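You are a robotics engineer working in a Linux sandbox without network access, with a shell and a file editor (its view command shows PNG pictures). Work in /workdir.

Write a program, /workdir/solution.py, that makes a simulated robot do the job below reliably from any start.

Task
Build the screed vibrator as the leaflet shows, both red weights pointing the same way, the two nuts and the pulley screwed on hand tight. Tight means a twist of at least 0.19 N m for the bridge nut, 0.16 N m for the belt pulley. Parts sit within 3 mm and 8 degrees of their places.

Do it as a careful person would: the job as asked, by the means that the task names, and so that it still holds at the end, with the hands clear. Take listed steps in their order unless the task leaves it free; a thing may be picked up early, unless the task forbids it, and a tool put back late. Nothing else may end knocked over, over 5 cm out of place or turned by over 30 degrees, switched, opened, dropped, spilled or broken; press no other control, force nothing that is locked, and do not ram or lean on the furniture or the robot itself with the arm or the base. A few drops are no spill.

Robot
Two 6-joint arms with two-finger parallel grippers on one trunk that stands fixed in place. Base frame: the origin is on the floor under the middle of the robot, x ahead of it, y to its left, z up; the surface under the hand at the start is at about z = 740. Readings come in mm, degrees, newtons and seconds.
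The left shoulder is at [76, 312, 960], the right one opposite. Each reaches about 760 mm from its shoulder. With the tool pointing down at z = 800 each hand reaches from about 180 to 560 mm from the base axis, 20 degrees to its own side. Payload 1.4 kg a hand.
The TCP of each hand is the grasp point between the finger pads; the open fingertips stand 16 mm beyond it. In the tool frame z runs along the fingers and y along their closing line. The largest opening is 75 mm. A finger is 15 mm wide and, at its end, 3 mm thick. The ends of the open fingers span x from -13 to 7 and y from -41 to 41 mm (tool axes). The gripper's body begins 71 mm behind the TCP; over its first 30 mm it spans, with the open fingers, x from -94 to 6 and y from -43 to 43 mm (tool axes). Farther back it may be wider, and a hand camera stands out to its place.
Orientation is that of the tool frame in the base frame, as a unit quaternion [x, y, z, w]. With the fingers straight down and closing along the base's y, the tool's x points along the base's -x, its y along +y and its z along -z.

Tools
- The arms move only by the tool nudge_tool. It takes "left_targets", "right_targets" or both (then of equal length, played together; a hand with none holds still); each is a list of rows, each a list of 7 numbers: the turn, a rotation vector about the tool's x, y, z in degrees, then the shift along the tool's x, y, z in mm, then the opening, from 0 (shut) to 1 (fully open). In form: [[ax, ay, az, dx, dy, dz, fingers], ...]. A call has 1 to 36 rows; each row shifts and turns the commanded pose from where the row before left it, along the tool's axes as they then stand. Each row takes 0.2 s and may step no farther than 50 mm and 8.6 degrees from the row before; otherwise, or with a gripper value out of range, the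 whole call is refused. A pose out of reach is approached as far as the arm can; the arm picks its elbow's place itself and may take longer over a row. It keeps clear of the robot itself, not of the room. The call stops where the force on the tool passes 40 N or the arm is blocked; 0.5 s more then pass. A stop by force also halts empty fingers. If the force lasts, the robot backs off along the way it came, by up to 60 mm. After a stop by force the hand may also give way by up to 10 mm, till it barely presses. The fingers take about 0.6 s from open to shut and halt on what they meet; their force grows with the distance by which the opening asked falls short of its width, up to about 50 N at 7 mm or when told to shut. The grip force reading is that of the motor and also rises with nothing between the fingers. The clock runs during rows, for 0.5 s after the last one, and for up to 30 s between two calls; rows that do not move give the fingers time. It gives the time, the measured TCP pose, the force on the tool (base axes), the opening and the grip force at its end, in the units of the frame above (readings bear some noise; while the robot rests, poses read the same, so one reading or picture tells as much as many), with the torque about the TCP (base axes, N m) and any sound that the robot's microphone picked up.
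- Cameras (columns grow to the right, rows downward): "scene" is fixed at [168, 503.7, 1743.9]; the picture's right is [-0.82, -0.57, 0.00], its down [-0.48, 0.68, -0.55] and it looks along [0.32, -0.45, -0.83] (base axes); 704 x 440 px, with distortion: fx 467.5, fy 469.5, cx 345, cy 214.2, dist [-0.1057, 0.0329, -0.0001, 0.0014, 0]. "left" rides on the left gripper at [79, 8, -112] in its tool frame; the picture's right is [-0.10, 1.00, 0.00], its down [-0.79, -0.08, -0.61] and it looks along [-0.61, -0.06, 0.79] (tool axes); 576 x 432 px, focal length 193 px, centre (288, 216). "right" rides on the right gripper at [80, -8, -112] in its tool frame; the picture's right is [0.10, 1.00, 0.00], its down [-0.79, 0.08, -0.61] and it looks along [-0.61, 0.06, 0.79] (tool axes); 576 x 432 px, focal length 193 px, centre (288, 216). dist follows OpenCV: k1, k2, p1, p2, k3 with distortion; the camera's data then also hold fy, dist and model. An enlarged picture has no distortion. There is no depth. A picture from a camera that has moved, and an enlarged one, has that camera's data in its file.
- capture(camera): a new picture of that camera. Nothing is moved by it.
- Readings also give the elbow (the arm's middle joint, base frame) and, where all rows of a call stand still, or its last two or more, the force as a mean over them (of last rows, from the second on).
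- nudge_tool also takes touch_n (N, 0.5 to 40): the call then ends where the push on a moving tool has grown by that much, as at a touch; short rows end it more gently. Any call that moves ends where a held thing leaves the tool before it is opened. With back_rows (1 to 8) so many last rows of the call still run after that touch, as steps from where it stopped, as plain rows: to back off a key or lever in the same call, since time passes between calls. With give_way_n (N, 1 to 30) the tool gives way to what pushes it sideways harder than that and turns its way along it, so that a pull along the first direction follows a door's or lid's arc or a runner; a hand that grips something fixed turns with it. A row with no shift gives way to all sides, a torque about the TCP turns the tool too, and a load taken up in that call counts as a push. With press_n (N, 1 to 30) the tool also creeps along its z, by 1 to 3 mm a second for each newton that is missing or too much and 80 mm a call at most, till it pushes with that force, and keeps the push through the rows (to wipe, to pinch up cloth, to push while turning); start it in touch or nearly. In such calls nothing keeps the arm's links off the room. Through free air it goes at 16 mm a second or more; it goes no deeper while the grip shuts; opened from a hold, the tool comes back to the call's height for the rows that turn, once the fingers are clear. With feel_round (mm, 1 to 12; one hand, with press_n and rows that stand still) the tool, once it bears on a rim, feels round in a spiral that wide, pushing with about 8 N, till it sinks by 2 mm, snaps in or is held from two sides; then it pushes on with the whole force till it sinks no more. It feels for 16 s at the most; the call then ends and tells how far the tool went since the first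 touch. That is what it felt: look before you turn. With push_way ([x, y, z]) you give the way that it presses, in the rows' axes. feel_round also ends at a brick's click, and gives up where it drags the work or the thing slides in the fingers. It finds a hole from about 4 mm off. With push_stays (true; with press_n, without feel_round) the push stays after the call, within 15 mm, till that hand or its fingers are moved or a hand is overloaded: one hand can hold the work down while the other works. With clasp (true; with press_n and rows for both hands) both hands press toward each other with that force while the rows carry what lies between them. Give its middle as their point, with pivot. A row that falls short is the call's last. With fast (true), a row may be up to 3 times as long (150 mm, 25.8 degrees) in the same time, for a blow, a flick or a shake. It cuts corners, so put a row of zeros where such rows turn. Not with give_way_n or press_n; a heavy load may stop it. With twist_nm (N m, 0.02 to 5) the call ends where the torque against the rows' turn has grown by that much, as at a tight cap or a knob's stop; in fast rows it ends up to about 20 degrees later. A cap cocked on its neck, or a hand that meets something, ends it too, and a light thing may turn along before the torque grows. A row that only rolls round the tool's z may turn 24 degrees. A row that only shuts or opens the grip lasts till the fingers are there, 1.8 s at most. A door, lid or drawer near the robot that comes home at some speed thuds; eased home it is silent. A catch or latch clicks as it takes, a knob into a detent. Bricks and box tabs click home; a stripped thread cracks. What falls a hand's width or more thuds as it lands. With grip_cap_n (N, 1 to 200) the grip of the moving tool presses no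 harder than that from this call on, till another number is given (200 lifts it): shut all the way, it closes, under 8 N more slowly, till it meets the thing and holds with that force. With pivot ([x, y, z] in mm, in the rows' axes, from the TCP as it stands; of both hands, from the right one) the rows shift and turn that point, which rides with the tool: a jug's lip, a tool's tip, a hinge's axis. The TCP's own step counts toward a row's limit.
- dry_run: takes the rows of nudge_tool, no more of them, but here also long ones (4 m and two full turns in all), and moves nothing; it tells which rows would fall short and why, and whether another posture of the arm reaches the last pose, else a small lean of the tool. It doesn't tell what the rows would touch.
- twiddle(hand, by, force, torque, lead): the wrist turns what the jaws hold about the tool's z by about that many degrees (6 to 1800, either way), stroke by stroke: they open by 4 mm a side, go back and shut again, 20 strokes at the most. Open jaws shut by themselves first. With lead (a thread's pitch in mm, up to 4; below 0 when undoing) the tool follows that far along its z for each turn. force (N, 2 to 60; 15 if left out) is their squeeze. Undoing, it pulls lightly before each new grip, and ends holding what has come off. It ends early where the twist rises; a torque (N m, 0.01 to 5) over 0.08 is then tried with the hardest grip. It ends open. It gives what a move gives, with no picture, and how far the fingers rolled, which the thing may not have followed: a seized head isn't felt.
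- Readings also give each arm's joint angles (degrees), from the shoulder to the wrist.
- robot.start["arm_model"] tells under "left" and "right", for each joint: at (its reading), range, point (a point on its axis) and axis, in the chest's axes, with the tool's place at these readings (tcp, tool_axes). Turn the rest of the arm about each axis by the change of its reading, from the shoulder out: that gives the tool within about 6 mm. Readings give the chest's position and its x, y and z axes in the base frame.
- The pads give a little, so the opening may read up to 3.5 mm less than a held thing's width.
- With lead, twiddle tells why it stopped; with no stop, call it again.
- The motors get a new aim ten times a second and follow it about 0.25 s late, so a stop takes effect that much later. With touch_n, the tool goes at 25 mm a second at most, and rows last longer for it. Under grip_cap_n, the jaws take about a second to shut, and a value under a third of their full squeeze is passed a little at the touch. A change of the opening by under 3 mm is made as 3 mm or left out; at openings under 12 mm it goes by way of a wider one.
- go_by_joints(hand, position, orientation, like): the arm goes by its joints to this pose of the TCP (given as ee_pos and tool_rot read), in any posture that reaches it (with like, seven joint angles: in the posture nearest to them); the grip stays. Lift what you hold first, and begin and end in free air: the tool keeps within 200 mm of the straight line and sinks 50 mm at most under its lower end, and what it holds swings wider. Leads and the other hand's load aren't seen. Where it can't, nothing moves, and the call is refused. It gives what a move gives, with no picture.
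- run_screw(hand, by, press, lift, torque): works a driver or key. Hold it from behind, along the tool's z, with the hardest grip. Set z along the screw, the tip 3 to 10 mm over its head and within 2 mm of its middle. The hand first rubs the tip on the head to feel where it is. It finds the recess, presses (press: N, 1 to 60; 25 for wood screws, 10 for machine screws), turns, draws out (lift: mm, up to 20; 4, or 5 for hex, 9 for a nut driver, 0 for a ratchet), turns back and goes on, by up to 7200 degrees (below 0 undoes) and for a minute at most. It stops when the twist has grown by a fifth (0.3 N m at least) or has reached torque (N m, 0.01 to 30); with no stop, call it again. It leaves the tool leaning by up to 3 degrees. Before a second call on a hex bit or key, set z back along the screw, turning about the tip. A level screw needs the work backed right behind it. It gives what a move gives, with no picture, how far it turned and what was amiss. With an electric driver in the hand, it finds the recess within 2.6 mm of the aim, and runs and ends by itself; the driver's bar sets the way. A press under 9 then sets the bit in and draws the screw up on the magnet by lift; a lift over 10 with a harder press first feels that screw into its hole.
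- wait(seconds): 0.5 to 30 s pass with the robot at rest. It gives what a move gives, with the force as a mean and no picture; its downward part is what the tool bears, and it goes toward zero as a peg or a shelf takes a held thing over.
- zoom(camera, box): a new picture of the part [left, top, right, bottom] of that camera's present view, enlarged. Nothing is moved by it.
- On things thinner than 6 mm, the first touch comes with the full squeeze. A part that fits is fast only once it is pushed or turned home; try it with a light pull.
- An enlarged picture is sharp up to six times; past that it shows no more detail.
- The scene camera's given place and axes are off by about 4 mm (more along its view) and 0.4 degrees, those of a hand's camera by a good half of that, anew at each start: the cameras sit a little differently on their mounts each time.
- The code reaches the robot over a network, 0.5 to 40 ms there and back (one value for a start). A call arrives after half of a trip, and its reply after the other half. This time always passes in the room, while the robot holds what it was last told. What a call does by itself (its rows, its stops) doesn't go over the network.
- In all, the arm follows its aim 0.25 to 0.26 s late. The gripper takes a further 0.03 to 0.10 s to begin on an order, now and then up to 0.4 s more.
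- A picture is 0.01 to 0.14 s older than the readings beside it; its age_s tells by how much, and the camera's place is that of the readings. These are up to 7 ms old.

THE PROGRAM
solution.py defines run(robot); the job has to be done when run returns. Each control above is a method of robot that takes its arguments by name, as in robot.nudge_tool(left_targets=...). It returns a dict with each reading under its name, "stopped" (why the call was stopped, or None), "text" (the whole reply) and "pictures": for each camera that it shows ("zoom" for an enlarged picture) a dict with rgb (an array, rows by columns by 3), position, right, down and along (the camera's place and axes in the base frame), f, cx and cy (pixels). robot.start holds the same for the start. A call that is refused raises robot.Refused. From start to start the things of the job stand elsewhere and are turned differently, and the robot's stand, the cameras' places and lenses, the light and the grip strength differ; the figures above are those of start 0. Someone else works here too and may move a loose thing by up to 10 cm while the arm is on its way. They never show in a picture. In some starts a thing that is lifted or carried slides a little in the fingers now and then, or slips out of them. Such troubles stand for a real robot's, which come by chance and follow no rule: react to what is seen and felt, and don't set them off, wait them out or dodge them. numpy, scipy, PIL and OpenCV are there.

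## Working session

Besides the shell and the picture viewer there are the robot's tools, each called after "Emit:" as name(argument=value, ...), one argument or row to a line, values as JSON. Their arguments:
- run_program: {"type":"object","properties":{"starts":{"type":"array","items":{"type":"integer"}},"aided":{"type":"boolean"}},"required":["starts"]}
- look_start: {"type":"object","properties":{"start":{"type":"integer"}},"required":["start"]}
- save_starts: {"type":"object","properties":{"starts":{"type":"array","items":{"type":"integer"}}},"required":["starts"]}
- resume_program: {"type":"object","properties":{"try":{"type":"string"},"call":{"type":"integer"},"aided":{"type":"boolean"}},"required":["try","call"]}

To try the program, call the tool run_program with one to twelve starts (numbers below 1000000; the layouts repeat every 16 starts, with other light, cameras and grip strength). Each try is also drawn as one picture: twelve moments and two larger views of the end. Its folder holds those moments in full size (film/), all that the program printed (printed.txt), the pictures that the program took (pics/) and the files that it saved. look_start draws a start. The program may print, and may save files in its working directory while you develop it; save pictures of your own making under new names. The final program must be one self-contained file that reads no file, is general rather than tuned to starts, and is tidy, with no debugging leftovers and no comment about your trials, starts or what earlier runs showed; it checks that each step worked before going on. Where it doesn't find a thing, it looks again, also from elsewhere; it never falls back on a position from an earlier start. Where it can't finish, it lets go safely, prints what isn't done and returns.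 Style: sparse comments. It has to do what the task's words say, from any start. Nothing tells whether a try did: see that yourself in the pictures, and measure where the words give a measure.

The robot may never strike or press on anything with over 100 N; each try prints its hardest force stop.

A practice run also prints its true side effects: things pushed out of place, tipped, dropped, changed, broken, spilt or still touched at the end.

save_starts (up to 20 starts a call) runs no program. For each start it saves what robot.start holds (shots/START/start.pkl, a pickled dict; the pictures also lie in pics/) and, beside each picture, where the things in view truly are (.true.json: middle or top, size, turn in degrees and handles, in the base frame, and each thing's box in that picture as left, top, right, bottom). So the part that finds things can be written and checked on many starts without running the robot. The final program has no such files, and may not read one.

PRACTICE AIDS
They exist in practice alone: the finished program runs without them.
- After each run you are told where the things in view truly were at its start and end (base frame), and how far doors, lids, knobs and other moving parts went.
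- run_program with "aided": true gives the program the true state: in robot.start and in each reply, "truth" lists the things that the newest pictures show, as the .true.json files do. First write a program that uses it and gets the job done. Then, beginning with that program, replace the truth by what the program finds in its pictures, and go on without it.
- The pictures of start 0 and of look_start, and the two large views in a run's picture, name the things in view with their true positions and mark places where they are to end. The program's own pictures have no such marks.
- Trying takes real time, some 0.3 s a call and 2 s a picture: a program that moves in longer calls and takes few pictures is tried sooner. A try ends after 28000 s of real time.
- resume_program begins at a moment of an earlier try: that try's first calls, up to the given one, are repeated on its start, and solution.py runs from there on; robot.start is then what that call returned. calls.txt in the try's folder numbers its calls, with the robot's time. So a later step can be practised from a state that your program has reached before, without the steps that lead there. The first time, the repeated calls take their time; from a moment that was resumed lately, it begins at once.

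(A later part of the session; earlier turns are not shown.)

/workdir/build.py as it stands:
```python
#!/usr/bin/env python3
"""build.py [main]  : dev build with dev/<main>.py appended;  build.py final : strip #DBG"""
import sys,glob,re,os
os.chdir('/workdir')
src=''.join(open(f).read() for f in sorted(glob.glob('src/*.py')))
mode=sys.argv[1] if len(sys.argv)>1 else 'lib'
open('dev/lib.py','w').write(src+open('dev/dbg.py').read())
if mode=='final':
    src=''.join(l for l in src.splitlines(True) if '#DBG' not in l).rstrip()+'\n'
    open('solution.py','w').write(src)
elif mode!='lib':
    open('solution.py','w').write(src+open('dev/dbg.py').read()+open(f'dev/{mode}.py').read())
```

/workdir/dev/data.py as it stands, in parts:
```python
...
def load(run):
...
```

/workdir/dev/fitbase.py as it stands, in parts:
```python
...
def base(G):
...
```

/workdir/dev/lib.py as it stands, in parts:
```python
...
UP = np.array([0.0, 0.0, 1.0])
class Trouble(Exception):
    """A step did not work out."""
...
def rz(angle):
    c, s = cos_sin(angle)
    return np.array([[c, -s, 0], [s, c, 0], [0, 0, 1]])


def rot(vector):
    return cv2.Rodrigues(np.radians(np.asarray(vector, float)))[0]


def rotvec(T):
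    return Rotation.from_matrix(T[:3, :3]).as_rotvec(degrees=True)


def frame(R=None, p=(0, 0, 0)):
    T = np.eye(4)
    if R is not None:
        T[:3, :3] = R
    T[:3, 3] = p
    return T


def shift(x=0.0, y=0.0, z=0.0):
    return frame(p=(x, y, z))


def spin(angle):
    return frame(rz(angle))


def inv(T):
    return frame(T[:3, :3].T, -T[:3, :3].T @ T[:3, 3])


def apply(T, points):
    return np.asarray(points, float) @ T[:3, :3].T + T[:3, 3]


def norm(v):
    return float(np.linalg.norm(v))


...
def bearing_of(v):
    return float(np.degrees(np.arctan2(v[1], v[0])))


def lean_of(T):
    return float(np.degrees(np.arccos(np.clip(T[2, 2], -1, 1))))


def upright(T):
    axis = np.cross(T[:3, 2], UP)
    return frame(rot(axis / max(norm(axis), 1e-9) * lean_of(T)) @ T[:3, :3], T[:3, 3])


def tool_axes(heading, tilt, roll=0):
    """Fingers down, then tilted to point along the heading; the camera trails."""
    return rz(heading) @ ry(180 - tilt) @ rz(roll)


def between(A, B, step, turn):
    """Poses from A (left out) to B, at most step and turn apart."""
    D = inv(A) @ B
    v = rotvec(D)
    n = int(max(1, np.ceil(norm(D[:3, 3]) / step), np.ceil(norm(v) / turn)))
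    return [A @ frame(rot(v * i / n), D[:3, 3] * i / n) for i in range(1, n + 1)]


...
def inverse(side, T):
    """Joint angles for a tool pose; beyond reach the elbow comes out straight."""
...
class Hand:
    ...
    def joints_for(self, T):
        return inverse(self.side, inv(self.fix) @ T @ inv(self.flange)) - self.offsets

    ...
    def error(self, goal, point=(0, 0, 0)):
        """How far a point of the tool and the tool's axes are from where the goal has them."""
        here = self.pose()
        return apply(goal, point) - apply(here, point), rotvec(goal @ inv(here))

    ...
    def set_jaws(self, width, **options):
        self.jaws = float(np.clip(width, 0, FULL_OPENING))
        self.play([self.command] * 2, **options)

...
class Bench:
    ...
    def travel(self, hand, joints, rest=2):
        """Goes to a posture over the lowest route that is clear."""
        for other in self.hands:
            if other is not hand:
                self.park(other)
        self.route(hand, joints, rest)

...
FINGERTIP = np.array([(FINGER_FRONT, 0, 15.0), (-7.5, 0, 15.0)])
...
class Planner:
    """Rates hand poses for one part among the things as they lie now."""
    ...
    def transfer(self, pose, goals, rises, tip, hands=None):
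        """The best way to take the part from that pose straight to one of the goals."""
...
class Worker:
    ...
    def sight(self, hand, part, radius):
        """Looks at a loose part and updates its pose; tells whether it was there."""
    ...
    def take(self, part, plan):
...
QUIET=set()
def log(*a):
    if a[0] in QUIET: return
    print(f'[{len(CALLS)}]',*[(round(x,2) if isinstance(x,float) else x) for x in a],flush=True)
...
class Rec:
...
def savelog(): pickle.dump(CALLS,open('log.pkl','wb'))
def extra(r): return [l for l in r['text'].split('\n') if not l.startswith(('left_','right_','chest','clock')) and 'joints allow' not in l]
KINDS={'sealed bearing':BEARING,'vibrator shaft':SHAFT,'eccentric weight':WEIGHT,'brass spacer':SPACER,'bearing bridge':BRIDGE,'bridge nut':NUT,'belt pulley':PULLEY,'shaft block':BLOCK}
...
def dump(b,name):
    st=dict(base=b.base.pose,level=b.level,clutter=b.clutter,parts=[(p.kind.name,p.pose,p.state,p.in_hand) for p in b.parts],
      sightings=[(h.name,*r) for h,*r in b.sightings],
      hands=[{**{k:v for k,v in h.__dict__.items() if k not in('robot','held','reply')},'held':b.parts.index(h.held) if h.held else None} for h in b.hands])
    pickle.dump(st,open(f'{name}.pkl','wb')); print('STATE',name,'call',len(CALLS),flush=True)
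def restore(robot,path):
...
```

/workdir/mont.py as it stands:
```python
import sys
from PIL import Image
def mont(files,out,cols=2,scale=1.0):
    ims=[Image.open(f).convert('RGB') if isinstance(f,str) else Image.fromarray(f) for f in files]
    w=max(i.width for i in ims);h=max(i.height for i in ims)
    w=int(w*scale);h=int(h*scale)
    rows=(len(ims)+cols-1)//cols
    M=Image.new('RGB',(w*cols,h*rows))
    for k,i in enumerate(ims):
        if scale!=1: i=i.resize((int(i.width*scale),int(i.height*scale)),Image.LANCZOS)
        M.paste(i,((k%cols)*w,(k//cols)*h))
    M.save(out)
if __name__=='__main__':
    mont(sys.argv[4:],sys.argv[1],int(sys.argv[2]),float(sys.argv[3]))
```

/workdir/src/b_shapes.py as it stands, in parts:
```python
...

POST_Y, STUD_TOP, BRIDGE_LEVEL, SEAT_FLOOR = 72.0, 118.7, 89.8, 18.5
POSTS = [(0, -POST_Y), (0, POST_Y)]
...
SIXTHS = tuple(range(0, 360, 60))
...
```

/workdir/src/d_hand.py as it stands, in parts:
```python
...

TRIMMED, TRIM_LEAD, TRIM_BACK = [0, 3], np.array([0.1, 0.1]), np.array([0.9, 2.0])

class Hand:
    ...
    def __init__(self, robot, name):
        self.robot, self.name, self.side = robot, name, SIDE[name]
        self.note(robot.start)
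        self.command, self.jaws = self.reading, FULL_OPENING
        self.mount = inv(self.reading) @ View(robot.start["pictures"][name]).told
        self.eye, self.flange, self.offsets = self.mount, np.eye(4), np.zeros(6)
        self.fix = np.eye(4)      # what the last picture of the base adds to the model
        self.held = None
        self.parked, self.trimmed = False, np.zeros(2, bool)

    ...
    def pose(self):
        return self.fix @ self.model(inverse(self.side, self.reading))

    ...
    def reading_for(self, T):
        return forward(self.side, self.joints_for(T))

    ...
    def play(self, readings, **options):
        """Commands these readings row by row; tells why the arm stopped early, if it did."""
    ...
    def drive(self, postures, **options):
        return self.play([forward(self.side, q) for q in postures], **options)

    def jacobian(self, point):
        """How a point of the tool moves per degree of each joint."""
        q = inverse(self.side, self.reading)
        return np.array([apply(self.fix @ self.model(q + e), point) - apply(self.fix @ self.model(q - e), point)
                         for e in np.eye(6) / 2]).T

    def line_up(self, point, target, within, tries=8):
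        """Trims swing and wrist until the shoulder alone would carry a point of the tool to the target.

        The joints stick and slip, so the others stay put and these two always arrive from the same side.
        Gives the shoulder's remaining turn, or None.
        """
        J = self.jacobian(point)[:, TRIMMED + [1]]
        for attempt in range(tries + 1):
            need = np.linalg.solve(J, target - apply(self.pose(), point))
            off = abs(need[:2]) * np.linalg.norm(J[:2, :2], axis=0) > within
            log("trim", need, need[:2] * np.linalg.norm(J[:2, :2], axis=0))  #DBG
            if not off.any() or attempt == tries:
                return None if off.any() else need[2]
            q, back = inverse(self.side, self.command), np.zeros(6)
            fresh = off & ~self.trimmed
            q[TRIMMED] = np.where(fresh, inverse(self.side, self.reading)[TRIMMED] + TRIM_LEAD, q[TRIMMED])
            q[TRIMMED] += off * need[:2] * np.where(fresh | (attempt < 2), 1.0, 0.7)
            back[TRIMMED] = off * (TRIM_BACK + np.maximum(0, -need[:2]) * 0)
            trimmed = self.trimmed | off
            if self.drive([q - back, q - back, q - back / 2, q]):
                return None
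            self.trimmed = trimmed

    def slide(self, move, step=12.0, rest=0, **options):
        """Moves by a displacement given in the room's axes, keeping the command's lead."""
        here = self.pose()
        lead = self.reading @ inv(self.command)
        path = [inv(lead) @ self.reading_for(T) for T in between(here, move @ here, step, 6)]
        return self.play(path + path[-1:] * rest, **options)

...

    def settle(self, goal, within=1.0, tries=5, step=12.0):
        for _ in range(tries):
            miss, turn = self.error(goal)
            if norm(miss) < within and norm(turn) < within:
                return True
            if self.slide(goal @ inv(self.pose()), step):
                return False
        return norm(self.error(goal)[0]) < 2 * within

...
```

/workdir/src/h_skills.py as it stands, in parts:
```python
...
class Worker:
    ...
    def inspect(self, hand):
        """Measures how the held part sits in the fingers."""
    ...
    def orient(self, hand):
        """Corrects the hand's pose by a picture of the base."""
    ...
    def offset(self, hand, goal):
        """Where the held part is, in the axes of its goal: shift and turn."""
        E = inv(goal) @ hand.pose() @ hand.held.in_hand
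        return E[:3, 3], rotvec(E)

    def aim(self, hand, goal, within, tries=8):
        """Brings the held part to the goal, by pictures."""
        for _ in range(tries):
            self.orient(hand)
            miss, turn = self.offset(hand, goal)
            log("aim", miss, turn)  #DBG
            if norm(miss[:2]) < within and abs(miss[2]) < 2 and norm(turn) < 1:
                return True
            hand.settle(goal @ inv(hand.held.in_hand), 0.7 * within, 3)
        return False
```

```bash
cd /workdir; python3 - <<'E'
p='/workdir/src/d_hand.py'; s=open(p).read()
a=s.index("    def line_up(self"); b=s.index("    def slide(self")
s=s[:a]+'''    def lean(self, point, force):
        """What to add to the joints' command for a point of the tool to push with this force."""
        return self.jacobian(point).T @ force / STIFFNESS

'''+s[b:]
s=s.replace("TRIMMED, TRIM_LEAD, TRIM_BACK = [0, 3], np.array([0.1, 0.1]), np.array([0.9, 2.0])","STIFFNESS = np.array([80, 80, 80, 10, 10, 10]) * 1000 * np.radians(1) ** 2    # N mm per square degree")
s=s.replace("self.parked, self.trimmed = False, np.zeros(2, bool)","self.parked = False")
s=s.replace('''    def settle(self''','''    def corrected(self, move):
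        """The command that displaces the tool so, if the joints keep their lag."""
        return self.command @ inv(self.reading) @ self.reading_for(move @ self.pose())

    def swoop(self, end, rise):
        """Comes down to a command always by the same path, which makes the joints' lag repeat."""
        aside = rz(inverse(self.side, end)[0])[:, 1] * 5
        corners = [self.command, shift(*(rise * UP + aside)) @ end, shift(z=rise / 2) @ end, end]
        return self.play([T for A, B, step in zip(corners, corners[1:], (14, 5, 4)) for T in between(A, B, step, 4)])

    def settle(self''')
open(p,'w').write(s)
p='/workdir/src/h_skills.py'; s=open(p).read()
a=s.index("    def aim(self")
s=s[:a]+'''    def aim(self, hand, goal, within, tries=7, rise=14):
        """Brings the held part to rest at the goal, by pictures."""
        self.orient(hand)
        for attempt in range(tries):
            T = hand.pose() @ hand.held.in_hand
            miss, turn = goal[:3, 3] - T[:3, 3], rotvec(goal @ inv(T))
            gain = 1.0 if attempt < 2 or norm(miss[:2]) > 2 else 0.6
            turn *= gain * (attempt < 2 or norm(turn) > 0.8)
            if hand.swoop(hand.corrected(shift(*(T[:3, 3] + gain * miss)) @ frame(rot(turn)) @ shift(*-T[:3, 3])), rise):
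                raise Trouble("the arm was stopped")
            self.orient(hand)
            miss, turn = self.offset(hand, goal)
            log("aim", miss, turn)  #DBG
            if norm(miss[:2]) < within and abs(miss[2]) < 2.5 and norm(turn) < 1.3:
                return True
        return False
'''
open(p,'w').write(s)
E
cat > dev/m5.py <<'E'
def tr(robot,name,near):
    c=[t for t in robot.truth if t['name']==name]; t=min(c,key=lambda t:norm(np.array(t['centre'])[:2]-near)); return np.array(t['centre'])
def run(robot):
    robot=Rec(robot); QUIET.update(['cal','base','yellow','fingers','orient','held','aim'])
    try:
        b=restore(robot,'/workdir/runs/013_start0/s1.pkl'); w=Worker(b); h=b.hands[0]; goal=pickle.load(open('/workdir/runs/013_start0/goal.pkl','rb'))
        A=rz(-28); tip=h.held.in_hand[:3,3]
        for off in [(0,0),(0,0),(-1,0),(1,0),(0,1),(0,-1),(-2,0),(2,0),(0,2),(-3,0)]:
            w.inspect(h); n=len(CALLS)
            G=shift(*(A@(*off,0)))@goal
            ok=w.aim(h,shift(z=10.5)@G,.45); f=lambda:(A.T@((h.pose()@h.held.in_hand)[:3,3]-goal[:3,3])).round(1)
            s=[f()]; n=len(CALLS)-n
            h.play(between(h.command,shift(z=-s[0][2]-2)@h.command,3,4)); w.orient(h); s.append(f())
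            q=inverse(1,h.command); dq=h.lean(tip,np.array([0,0,-3.]))
            h.drive([q+dq*k for k in (.25,.5,.75,1)]); w.orient(h); s.append(f())
            t=tr(robot,'sealed bearing',(520,50)); old=h.held.in_hand; w.inspect(h)
            print(off,ok,n//2,*s,t,'pivot',rotvec(inv(old)@h.held.in_hand).round(1))
            h.drive([q+dq/2,q]); h.slide(shift(z=22),6)
        print(robot.truth[0])
    finally: savelog()
E
python3 build.py m5
```

```text
(no output)
```

Emit:
resume_program(
  try="013_start0",
  call=90,
  aided=true,
)

```text
start 0: the program ran to its end; ended at 239 s after 182 calls; force stops 0; side effects: wj bearing1 is still touched; picture: runs/022_start0/film.png
truly, at the start (base frame, mm): sealed bearing middle [527.0, 433.0, 746.0], turned -153.0 degrees; vibrator shaft middle [502.0, 280.0, 791.0], turned -90.0 degrees; eccentric weight middle [395.0, 4.0, 749.0], turned -145.0 degrees; brass spacer middle [337.0, 166.0, 746.0], turned -17.0 degrees; eccentric weight middle [433.0, -167.0, 749.0], turned 69.0 degrees; sealed bearing middle [712.0, 381.0, 746.0], turned 69.0 degrees; bearing bridge middle [572.0, -321.0, 747.0], turned 118.0 degrees; bridge nut middle [421.0, 115.0, 746.0], turned 77.0 degrees; bridge nut middle [514.0, 329.0, 746.0], turned 152.0 degrees; belt pulley middle [401.0, -424.0, 750.0], turned -50.0 degrees
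truly, at the end (base frame, mm): sealed bearing middle [517.0, 52.0, 773.0], turned 168.0 degrees; vibrator shaft middle [502.0, 280.0, 791.0], turned -90.0 degrees; eccentric weight middle [395.0, 4.0, 749.0], turned -145.0 degrees; brass spacer middle [337.0, 166.0, 746.0], turned -17.0 degrees; eccentric weight middle [433.0, -167.0, 749.0], turned 69.0 degrees; sealed bearing middle [712.0, 381.0, 746.0], turned 69.0 degrees; bearing bridge middle [572.0, -321.0, 747.0], turned 118.0 degrees; bridge nut middle [421.0, 115.0, 746.0], turned 77.0 degrees; bridge nut middle [514.0, 329.0, 746.0], turned 152.0 degrees; belt pulley middle [401.0, -424.0, 750.0], turned -50.0 degrees; shaft block middle [600.0, 250.0, 755.0], turned -90.0 degrees; leaflet middle [847.0, 6.0, 873.0], turned -92.0 degrees
(0, 0) True 3 [-0.3  0.1  9.5] [-0.2 -0.3  6.4] [-0.1 -0.2  6.1] [521.  50. 770.] pivot [ 0.1  0.3 -0. ]
(0, 0) True 4 [-0.2  0.  10.2] [-0.1 -0.3  6.7] [-0.4 -0.5  5.9] [521.  49. 770.] pivot [ 0.   0.3 -0. ]
(-1, 0) True 3 [-0.8  0.3 11.6] [-1.7 -0.   6.2] [-1.4  0.3  5.9] [520.  50. 770.] pivot [ 0.  -0.2 -0. ]
(1, 0) False 7 [0.6 0.4 9.6] [-0.5  0.6  6.5] [-0.4  0.4  6.1] [521.  50. 770.] pivot [-0.   0.2  0. ]
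(0, 1) True 5 [ 0.2  1.4 10.8] [-0.7  0.2  6.3] [-1.   0.1  6. ] [521.  50. 770.] pivot [ 0.   0.1 -0. ]
(0, -1) True 2 [ 0.2 -0.9 11.7] [-0.5 -0.4  6. ] [-0.6 -0.4  6.1] [521.  49. 770.] pivot [0.1 0.3 0. ]
(-2, 0) True 5 [-2.4 -0.1  9.6] [-1.7 -0.1  6. ] [-1.6 -0.   6. ] [520.  50. 770.] pivot [-0.  -0.3  0. ]
(2, 0) True 7 [ 2.2  0.2 10.5] [5.6 0.  7.7] [ 5.6 -0.   7.7] [526.  47. 772.] pivot [ 0.1  0.3 -0. ]
(0, 2) True 6 [ 0.4  2.1 11.5] [3.9 2.  7.7] [4.1 2.2 8. ] [526.  49. 772.] pivot [-0.   0.1 -0. ]
(-3, 0) True 4 [-3.  -0.1 10.7] [-3.4 -0.4  7.8] [-2.7 -0.7  5.7] [519.  50. 770.] pivot [-0.8 -5.7  0. ]
{'name': 'sealed bearing', 'centre': [517.0, 52.0, 773.0], 'size': [40.0, 40.0, 12.0], 'yaw': 168.0, 'tilt': 8, 'foot_top_z': [764.0, 782.0]}
```

```bash
cd /workdir; ls runs/022_start0/k | head -20; ls runs/022_start0/pics | head -30 | tr '\n' ' '; python3 - <<'E'
import sys;sys.path.insert(0,'/workdir/dev')
from lib import *
st=pickle.load(open('runs/013_start0/s1.pkl','rb')); ih=st['parts'][0][3]
print(apply(inv(ih),FINGERTIP), apply(inv(ih),[(-7.5,20,16),(-7.5,-20,16)]))
E
```

```text
0001_held.jpg
0002_orient.jpg
0004_orient.jpg
0006_orient.jpg
0008_orient.jpg
0010_orient.jpg
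0012_orient.jpg
0013_held.jpg
0016_held.jpg
0017_orient.jpg
0019_orient.jpg
0021_orient.jpg
0023_orient.jpg
0025_orient.jpg
0027_orient.jpg
0029_orient.jpg
0030_held.jpg
0033_held.jpg
0034_orient.jpg
0036_orient.jpg
111_zoom.json 111_zoom.png 112_zoom.json 112_zoom.png 114_zoom.json 114_zoom.png 116_zoom.json 116_zoom.png 119_zoom.json 119_zoom.png 121_zoom.json 121_zoom.png 123_zoom.json 123_zoom.png 124_zoom.json 124_zoom.png 127_zoom.json 127_zoom.png 128_zoom.json 128_zoom.png 131_zoom.json 131_zoom.png 133_zoom.json 133_zoom.png 135_zoom.json 135_zoom.png 137_zoom.json 137_zoom.png 140_zoom.json 140_zoom.png [[ 4.55 -0.76  4.33]
 [-8.    1.36  9.41]] [[-11.75 -18.28   8.33]
 [ -4.97  21.14   8.63]]
```

```bash
cd /workdir; python3 mont.py v/a.png 2 0.9 runs/022_start0/k/0012_orient.jpg runs/022_start0/k/0013_held.jpg $(ls runs/022_start0/k/*held.jpg | sed -n '16p;20p')
```

```text
(no output)
```

View /workdir/v/a.png

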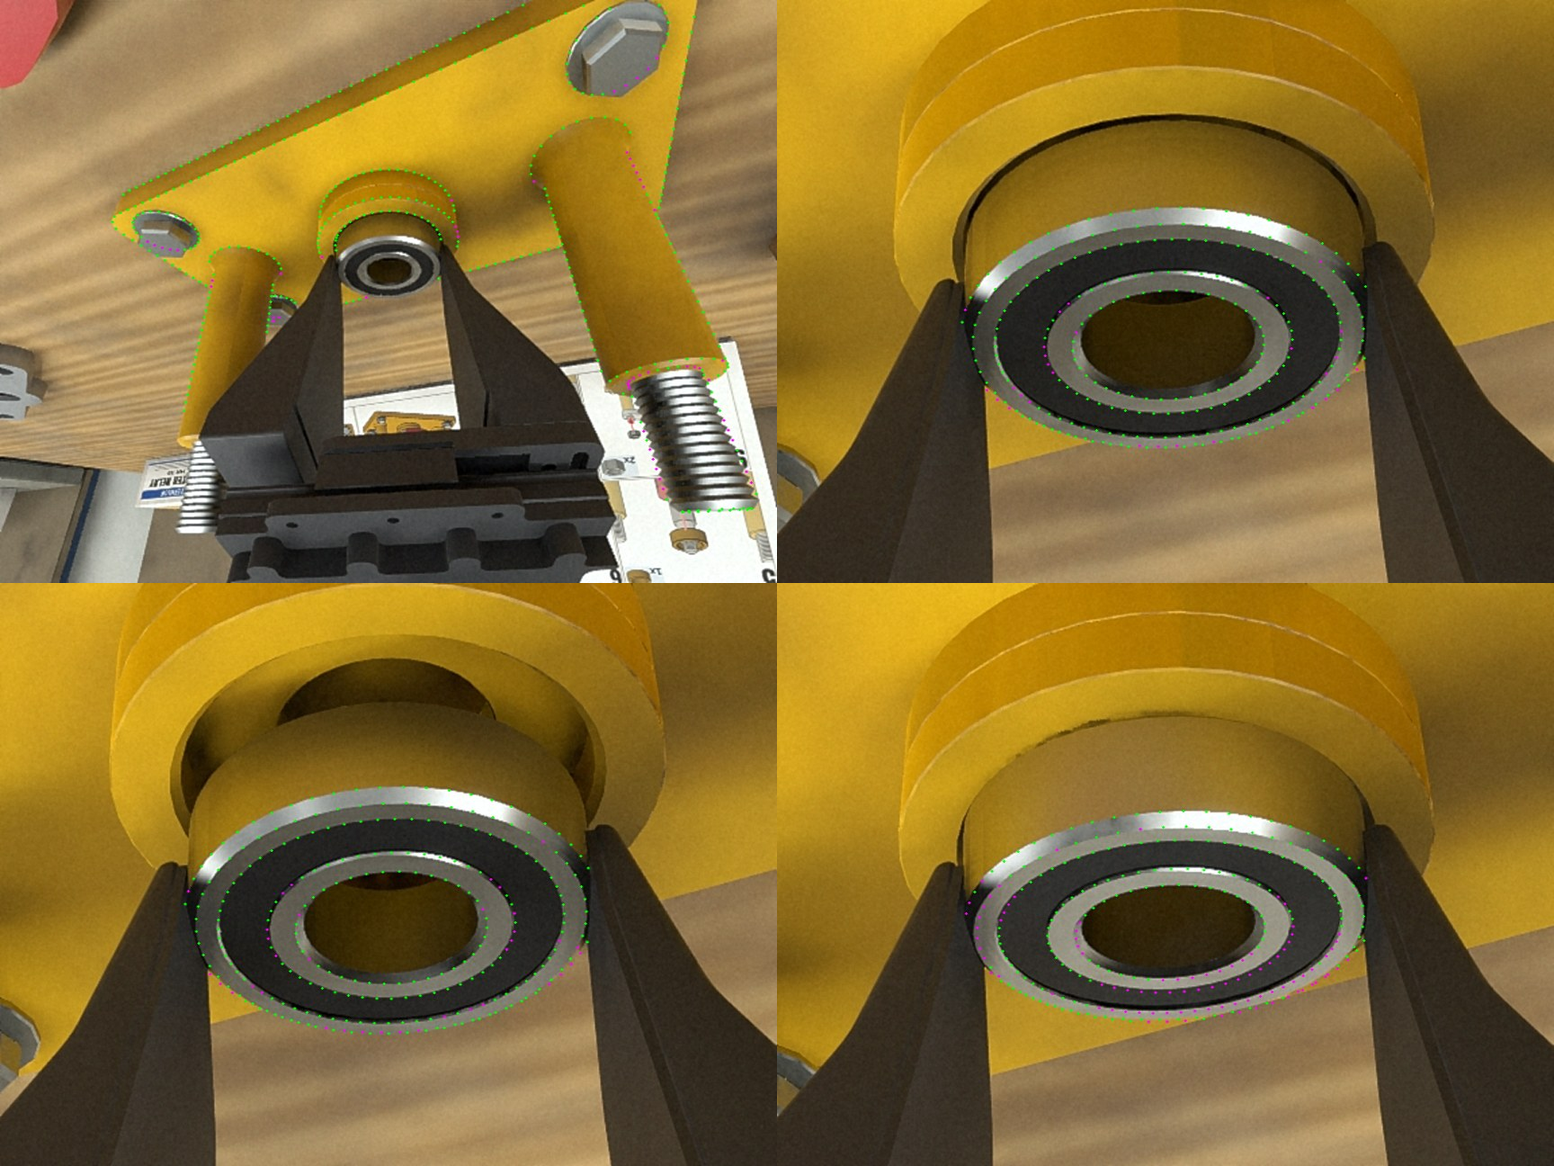

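```bash
cd /workdir; cat > dev/m5.py <<'E'
def tr(robot,name,near):
    c=[t for t in robot.truth if t['name']==name]; t=min(c,key=lambda t:norm(np.array(t['centre'])[:2]-near)); return np.array(t['centre']),t.get('tilt'),t['yaw']
def run(robot):
    robot=Rec(robot); QUIET.update(['cal','base','yellow','fingers','orient','held','aim'])
    try:
        b=restore(robot,'/workdir/runs/013_start0/s1.pkl'); w=Worker(b); h=b.hands[0]; goal=pickle.load(open('/workdir/runs/013_start0/goal.pkl','rb'))
        A=rz(-28); tip=h.held.in_hand[:3,3]; part=h.held
        w.inspect(h)
        ok=w.aim(h,shift(z=10.5)@goal,.45); f=lambda:(A.T@((h.pose()@h.held.in_hand)[:3,3]-goal[:3,3])).round(1)
        s=[f()]
        h.play(between(h.command,shift(z=-s[0][2]-2)@h.command,3,4)); w.orient(h); s.append(f())
        print(s,tr(robot,'sealed bearing',(520,50)))
        part.pose=h.pose()@part.in_hand; h.held=None; part.state='fitted'
        h.set_jaws(50); print(extra(h.reply))
        w.sight(h,part,5); print(tr(robot,'sealed bearing',(520,50)),(inv(goal)@part.pose)[:3,3])
        h.slide(shift(z=35),8); w.orient(h); w.sight(h,part,5); print(tr(robot,'sealed bearing',(520,50)),(inv(goal)@part.pose)[:3,3])
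        dump(b,'s2')
    finally: savelog()
E
python3 build.py m5
```

```text
(no output)
```

Emit:
resume_program(
  try="013_start0",
  call=90,
  aided=true,
)

```text
start 0: the program ran to its end; ended at 123 s after 23 calls; force stops 0; side effects: none; picture: runs/023_start0/film.png
truly, at the start (base frame, mm): sealed bearing middle [527.0, 433.0, 746.0], turned -153.0 degrees; vibrator shaft middle [502.0, 280.0, 791.0], turned -90.0 degrees; eccentric weight middle [395.0, 4.0, 749.0], turned -145.0 degrees; brass spacer middle [337.0, 166.0, 746.0], turned -17.0 degrees; eccentric weight middle [433.0, -167.0, 749.0], turned 69.0 degrees; sealed bearing middle [712.0, 381.0, 746.0], turned 69.0 degrees; bearing bridge middle [572.0, -321.0, 747.0], turned 118.0 degrees; bridge nut middle [421.0, 115.0, 746.0], turned 77.0 degrees; bridge nut middle [514.0, 329.0, 746.0], turned 152.0 degrees; belt pulley middle [401.0, -424.0, 750.0], turned -50.0 degrees
truly, at the end (base frame, mm): sealed bearing middle [520.0, 49.0, 770.0], turned 168.0 degrees; vibrator shaft middle [502.0, 280.0, 791.0], turned -90.0 degrees; eccentric weight middle [395.0, 4.0, 749.0], turned -145.0 degrees; brass spacer middle [337.0, 166.0, 746.0], turned -17.0 degrees; eccentric weight middle [433.0, -167.0, 749.0], turned 69.0 degrees; sealed bearing middle [712.0, 381.0, 746.0], turned 69.0 degrees; bearing bridge middle [572.0, -321.0, 747.0], turned 118.0 degrees; bridge nut middle [421.0, 115.0, 746.0], turned 77.0 degrees; bridge nut middle [514.0, 329.0, 746.0], turned 152.0 degrees; belt pulley middle [401.0, -424.0, 750.0], turned -50.0 degrees; shaft block middle [600.0, 250.0, 755.0], turned -90.0 degrees; leaflet middle [847.0, 6.0, 873.0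], turned -92.0 degrees
[array([-0.9, -0.7,  9.7]), array([-0.6, -0.7,  6.1])] (array([520.,  49., 770.]), 0, 168.0)
[]
[20] sight bearing 0.8 1.0 [ 1.12  0.12 -0.35] 0.52
(array([520.,  49., 770.]), 0, 168.0) [-0.33  0.19  5.74]
[23] sight bearing 0.76 1.0 [ 0.02 -0.36 -0.34] 0.19
(array([520.,  49., 770.]), 0, 168.0) [-0.41  0.54  5.4 ]
STATE s2 call 23
```

View /workdir/runs/023_start0/film.png

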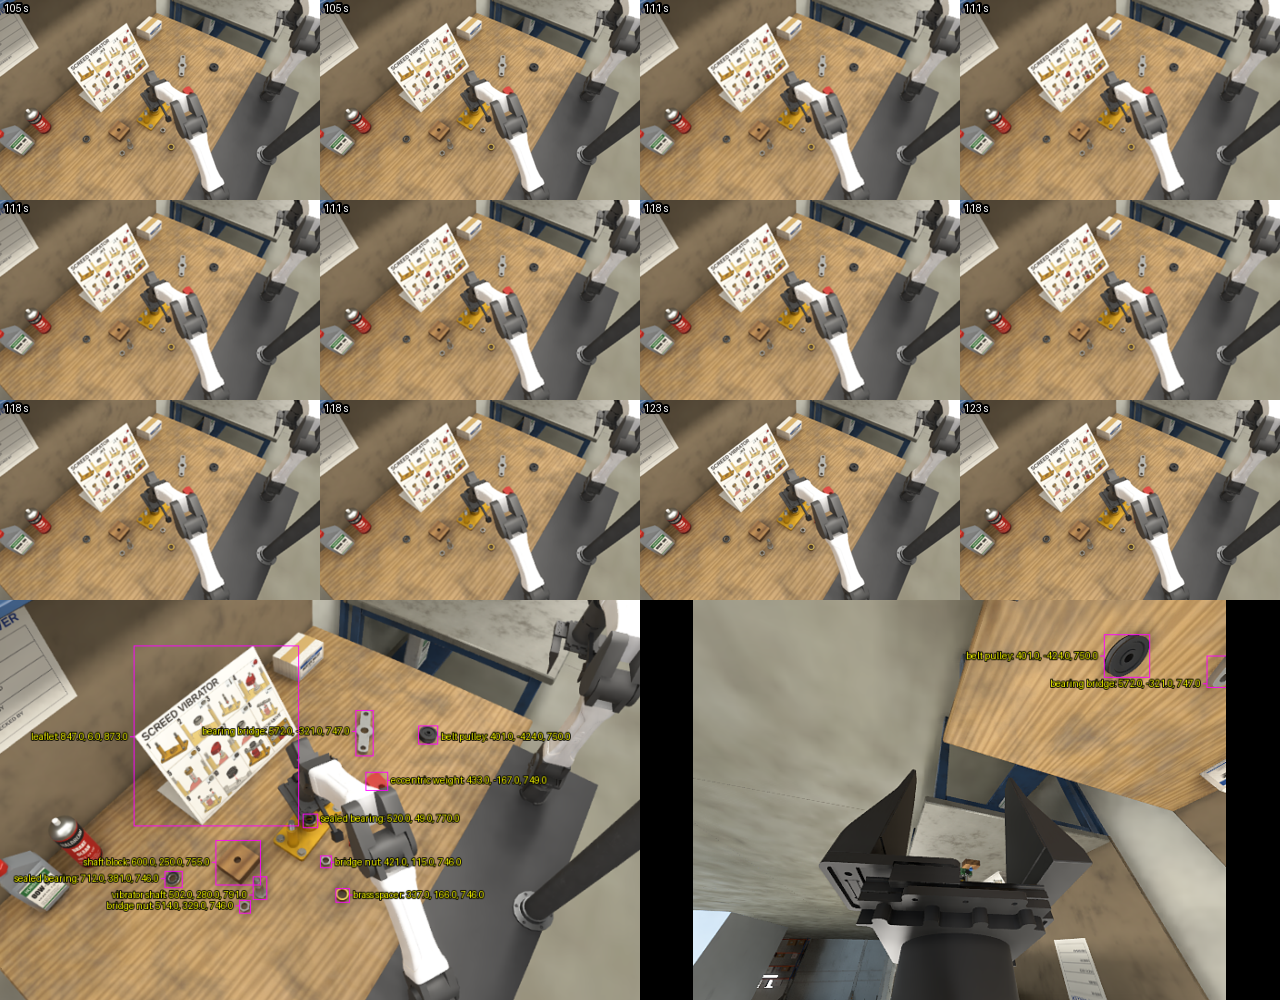

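```bash
cd /workdir; ls pics runs/001_start0/pics runs/003_start0/pics | head -60; ls runs/023_start0/k
```

```text
pics:

runs/001_start0/pics:
000_left.json
000_left.png
000_right.json
000_right.png
000_scene.json
000_scene.png
001_zoom.json
001_zoom.png
002_zoom.json
002_zoom.png
003_zoom.json
003_zoom.png
004_zoom.json
004_zoom.png
005_zoom.json
005_zoom.png
006_zoom.json
006_zoom.png
007_zoom.json
007_zoom.png
008_zoom.json
008_zoom.png

runs/003_start0/pics:
000_left.json
000_left.png
000_right.json
000_right.png
000_scene.json
000_scene.png
092_right.json
092_right.png
093_zoom.json
093_zoom.png
0001_held.jpg
0002_orient.jpg
0004_orient.jpg
0006_orient.jpg
0008_orient.jpg
0010_orient.jpg
0012_orient.jpg
0014_orient.jpg
0016_orient.jpg
0018_orient.jpg
0020_sight.jpg
0022_orient.jpg
0023_sight.jpg
```

```bash
cd /workdir; python3 mont.py v/a.png 4 0.55 runs/001_start0/pics/00[1-8]_zoom.png; python3 mont.py v/b.png 2 0.8 runs/023_start0/k/0022_orient.jpg runs/023_start0/k/0023_sight.jpg
```

```text
(no output)
```

View /workdir/v/a.png

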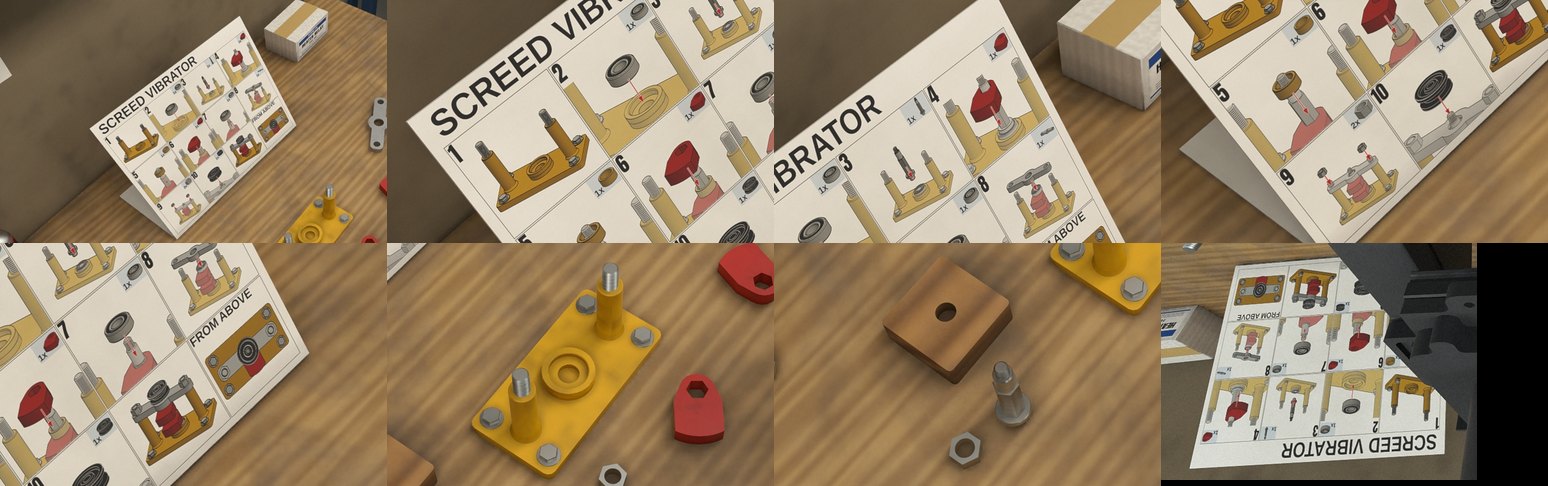

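View /workdir/v/b.png

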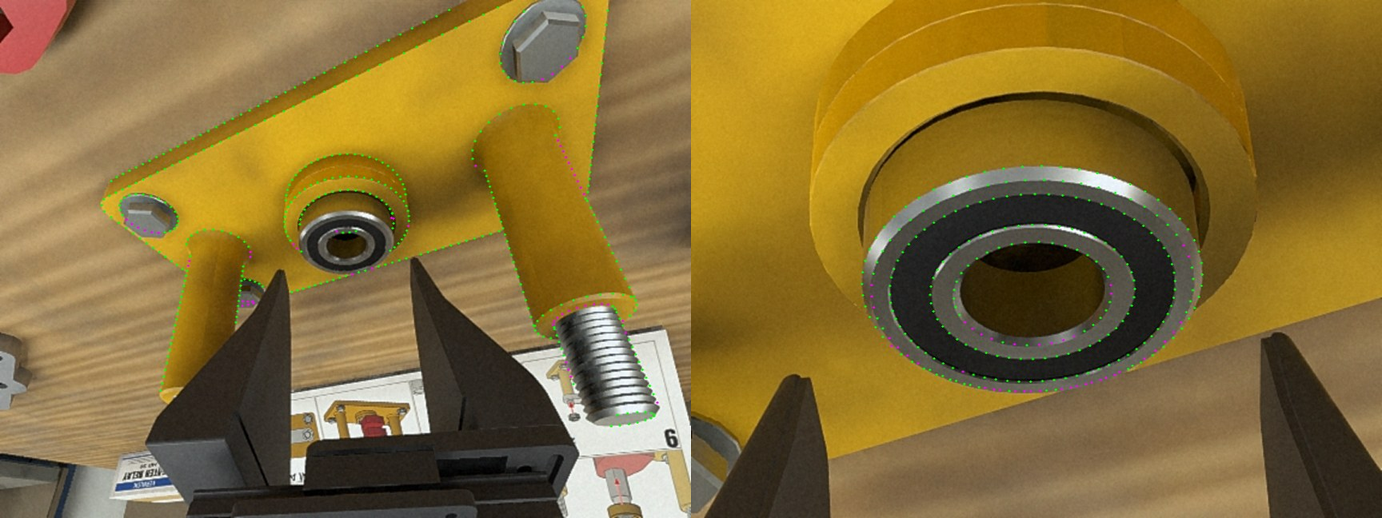

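```bash
cd /workdir; cat >> dev/dbg.py <<'E'
def tr(robot,name,near=(520,50)):
    c=[t for t in robot.truth or [] if t['name']==name]
    if not c: return None
    t=min(c,key=lambda t:norm(np.array(t['centre'])[:2]-near)); return [*t['centre'],t.get('tilt'),t['yaw']]
E
cat > dev/m5.py <<'E'
def run(robot):
    robot=Rec(robot); QUIET.update(['cal','base','yellow','fingers','orient','held','aim'])
    try:
        b=restore(robot,'/workdir/runs/023_start0/s2.pkl'); w=Worker(b); h=b.hands[0]; part=b.parts[0]
        h.jaws=26; R=tool_axes(-28,20); tip=np.array([6.2,0,15.])
        top=b.base.pose[:3,3]+36*UP; T=frame(R,top-R@tip)
        for i in range(2):
            h.swoop(h.corrected(shift(z=5)@T@inv(h.pose())),14); w.orient(h); print(h.error(T,tip))
        h.play(between(h.command,shift(z=-8)@h.command,3,4)); w.orient(h); print(h.error(T,tip))
        q=inverse(1,h.reading)
        for F in (4,8,12,16,20,25,30):
            qa=inverse(1,h.command); qb=q+h.lean(tip,np.array([0,0,-F]))
            st=h.drive([qa+(qb-qa)*k for k in (.25,.5,.75,1,1,1)]); w.orient(h)
            print(F,st,h.force,h.error(T,tip)[0],tr(robot,'sealed bearing'),extra(h.reply))
            if st: break
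        qa=inverse(1,h.command); h.drive([qa+(q-qa)*k for k in np.linspace(.1,1,10)]); h.slide(shift(z=35),8); w.orient(h); w.sight(h,part,6)
        print(tr(robot,'sealed bearing'),(inv(b.base.pose)@part.pose)[:3,3])
        dump(b,'s2')
    finally: savelog()
E
python3 build.py m5; tail -1 runs/023_start0/calls.txt
```

```text
113 122.6 s zoom
```

Emit:
resume_program(
  try="023_start0",
  call=113,
  aided=true,
)

```text
start 0: the program ran to its end; ended at 144 s after 24 calls; force stops 0; side effects: none; picture: runs/024_start0/film.png
truly, at the start (base frame, mm): sealed bearing middle [527.0, 433.0, 746.0], turned -153.0 degrees; vibrator shaft middle [502.0, 280.0, 791.0], turned -90.0 degrees; eccentric weight middle [395.0, 4.0, 749.0], turned -145.0 degrees; brass spacer middle [337.0, 166.0, 746.0], turned -17.0 degrees; eccentric weight middle [433.0, -167.0, 749.0], turned 69.0 degrees; sealed bearing middle [712.0, 381.0, 746.0], turned 69.0 degrees; bearing bridge middle [572.0, -321.0, 747.0], turned 118.0 degrees; bridge nut middle [421.0, 115.0, 746.0], turned 77.0 degrees; bridge nut middle [514.0, 329.0, 746.0], turned 152.0 degrees; belt pulley middle [401.0, -424.0, 750.0], turned -50.0 degrees
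truly, at the end (base frame, mm): sealed bearing middle [520.0, 49.0, 765.0], turned 168.0 degrees; vibrator shaft middle [502.0, 280.0, 791.0], turned -90.0 degrees; eccentric weight middle [395.0, 4.0, 749.0], turned -145.0 degrees; brass spacer middle [337.0, 166.0, 746.0], turned -17.0 degrees; eccentric weight middle [433.0, -167.0, 749.0], turned 69.0 degrees; sealed bearing middle [712.0, 381.0, 746.0], turned 69.0 degrees; bearing bridge middle [572.0, -321.0, 747.0], turned 118.0 degrees; bridge nut middle [421.0, 115.0, 746.0], turned 77.0 degrees; bridge nut middle [514.0, 329.0, 746.0], turned 152.0 degrees; belt pulley middle [401.0, -424.0, 750.0], turned -50.0 degrees; shaft block middle [600.0, 250.0, 755.0], turned -90.0 degrees; leaflet middle [847.0, 6.0, 873.0], turned -92.0 degrees
(array([ -3.28,   0.69, -16.27]), array([0.51, 0.79, 0.18]))
(array([-1.03,  0.07, -6.77]), array([ 0.19, -0.09, -0.27]))
(array([ 0.17, -0.49, -0.73]), array([ 0.14, -0.29, -0.22]))
4 None [-0.3  1.2  3.3] [-0.05 -0.44 -0.2 ] [520.0, 49.0, 770.0, 0, 168.0] []
8 None [-2.   1.8  7. ] [ 0.31 -0.65  0.17] [520.0, 49.0, 770.0, 2, 168.0] []
12 None [ 2.2 -1.5 11.3] [ 1.39 -1.46  3.41] [520.0, 50.0, 767.0, 5, 168.0] []
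16 None [ 0.7 -1.2 13.3] [ 1.18 -1.24  4.05] [520.0, 50.0, 766.0, 4, 168.0] []
20 None [ 1.9 -1.5 17.3] [ 0.23 -0.72  5.49] [520.0, 49.0, 765.0, 0, 168.0] []
25 None [-1.3  0.1 21.1] [ 0.45 -0.86  5.03] [520.0, 49.0, 765.0, 0, 168.0] []
30 None [ 1.5 -0.5 26.1] [ 0.81 -0.69  5.14] [520.0, 49.0, 765.0, 0, 168.0] []
[24] sight bearing 0.75 1.0 [-0.91  0.41 -4.89] 0.44
[520.0, 49.0, 765.0, 0, 168.0] [-0.6  -0.21 19.01]
STATE s2 call 24
```

```bash
cd /workdir; sed -i 's/72.0, 118.7, 89.8, 18.5/72.0, 118.7, 89.8, 18.8/' src/b_shapes.py; cat > dev/x.py <<'E'
NAMES={v:k for k,v in KINDS.items()}
def fetch(b,w,part,goals,rises,hover):
    for _ in range(4):
        plan=Planner(b,part).transfer(part.pose,goals,rises,part.kind.tip); h=plan.hand
        log('plan',plan.hand.name,plan.score,plan.gap,180-lean_of(plan.grip),bearing_of(-(plan.goal@plan.grip)[:,0]))
        try:
            assert w.take(part,plan)
            b.travel(h,h.joints_for(shift(z=hover)@plan.goal@inv(part.in_hand)))
            w.inspect(h); return plan
        except Slipped as e:
            log('SLIP',e); T=upright(h.pose()@part.in_hand); T[2,3]=b.level; part.pose=T; part.state='loose'; h.held=None
def show(w,h,goal,tag):
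    w.orient(h); e=w.offset(h,goal); print(tag,e[0].round(1),e[1].round(1),tr(w.bench.robot,NAMES[h.held.kind]))
def down(h,d,step=3): h.play(between(h.command,shift(z=-d)@h.command,step,4))
def push(h,F,n=4):
    qa=inverse(h.side,h.command); qb=inverse(h.side,h.reading)+h.lean(h.held.in_hand[:3,3],np.array([0,0,-F]))
    return h.drive([qa+(qb-qa)*min(1,k/n) for k in range(1,n+3)])
def letgo(w,h,up=40):
    part=h.held; push(h,0.5); part.pose=h.pose()@part.in_hand; h.held=None; part.state='fitted'
    h.set_jaws(part.kind.width+12); h.slide(shift(z=up),8); w.orient(h); w.sight(h,part,7)
    print('left at',(inv(w.bench.base.pose)@part.pose)[:3,3],bearing_of((inv(w.bench.base.pose)@part.pose)[:,0]),tr(w.bench.robot,NAMES[part.kind]))
E
cat dev/x.py > dev/m5.py; cat >> dev/m5.py <<'E'
def run(robot):
    robot=Rec(robot); QUIET.update(['cal','base','yellow','fingers','orient','aim'])
    try:
        b=restore(robot,'/workdir/runs/024_start0/s2.pkl'); w=Worker(b); part=b.parts[1]
        goal=b.base.pose@shift(z=19)
        plan=fetch(b,w,part,[goal@spin(90+a) for a in SIXTHS],(0,20,45),45); h=plan.hand; goal=plan.goal
        w.aim(h,shift(z=17)@goal,.6); show(w,h,goal,'hover')
        down(h,20); show(w,h,goal,'down')
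        for F in (3,8):
            push(h,F); show(w,h,goal,F)
        w.inspect(h)
        letgo(w,h,60); dump(b,'s3')
    finally: savelog()
E
python3 build.py m5; tail -1 runs/024_start0/calls.txt
```

```text
137 144.3 s zoom
```

Emit:
resume_program(
  try="024_start0",
  call=137,
  aided=true,
)

```text
start 0: the program crashed; ended at 158 s after 14 calls; force stops 0; side effects: none; picture: runs/025_start0/film.png
truly, at the start (base frame, mm): sealed bearing middle [527.0, 433.0, 746.0], turned -153.0 degrees; vibrator shaft middle [502.0, 280.0, 791.0], turned -90.0 degrees; eccentric weight middle [395.0, 4.0, 749.0], turned -145.0 degrees; brass spacer middle [337.0, 166.0, 746.0], turned -17.0 degrees; eccentric weight middle [433.0, -167.0, 749.0], turned 69.0 degrees; sealed bearing middle [712.0, 381.0, 746.0], turned 69.0 degrees; bearing bridge middle [572.0, -321.0, 747.0], turned 118.0 degrees; bridge nut middle [421.0, 115.0, 746.0], turned 77.0 degrees; bridge nut middle [514.0, 329.0, 746.0], turned 152.0 degrees; belt pulley middle [401.0, -424.0, 750.0], turned -50.0 degrees
truly, at the end (base frame, mm): sealed bearing middle [520.0, 49.0, 765.0], turned 168.0 degrees; vibrator shaft middle [482.0, 280.0, 791.0], turned -87.0 degrees; eccentric weight middle [395.0, 4.0, 749.0], turned -145.0 degrees; eccentric weight middle [433.0, -167.0, 749.0], turned 69.0 degrees; sealed bearing middle [712.0, 381.0, 746.0], turned 69.0 degrees; bearing bridge middle [572.0, -321.0, 747.0], turned 118.0 degrees; bridge nut middle [514.0, 329.0, 746.0], turned 152.0 degrees; belt pulley middle [401.0, -424.0, 750.0], turned -50.0 degrees; shaft block middle [600.0, 250.0, 755.0], turned -90.0 degrees; leaflet middle [847.0, 6.0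, 873.0], turned -92.0 degrees
[0] plan left 30.26 7.0 22.0 -31.23
[2] sight shaft 0.83 1.0 [ 2.84 -6.92 -0.89] 0.11
[7] sight shaft 0.83 1.0 [ 0.26 -0.08 -0.08] 0.24
[9] grip error [ 0.14 -0.66  0.51] [-0.09 -0.06  0.01]
[12] held shaft 0.28 0.69 [ 4.61  4.33 -1.68] [-0.61 -1.    2.22] 15.8
[12] SLIP the shaft sits askew in the fingers
[12] plan left 30.28 7.0 22.0 -31.23
[14] sight shaft 0.48 1.0 [-11.67  -1.16  -2.11] 0.33
Traceback (most recent call last):
  File "solution.py", line 1234, in run
    plan=fetch(b,w,part,[goal@spin(90+a) for a in SIXTHS],(0,20,45),45); h=plan.hand; goal=plan.goal
  File "solution.py", line 1214, in fetch
    assert w.take(part,plan)
           ~~~~~~^^^^^^^^^^^
AssertionError
```

```bash
cd /workdir; python3 mont.py v/a.png 2 0.7 runs/025_start0/k/*.jpg
```

```text
(no output)
```

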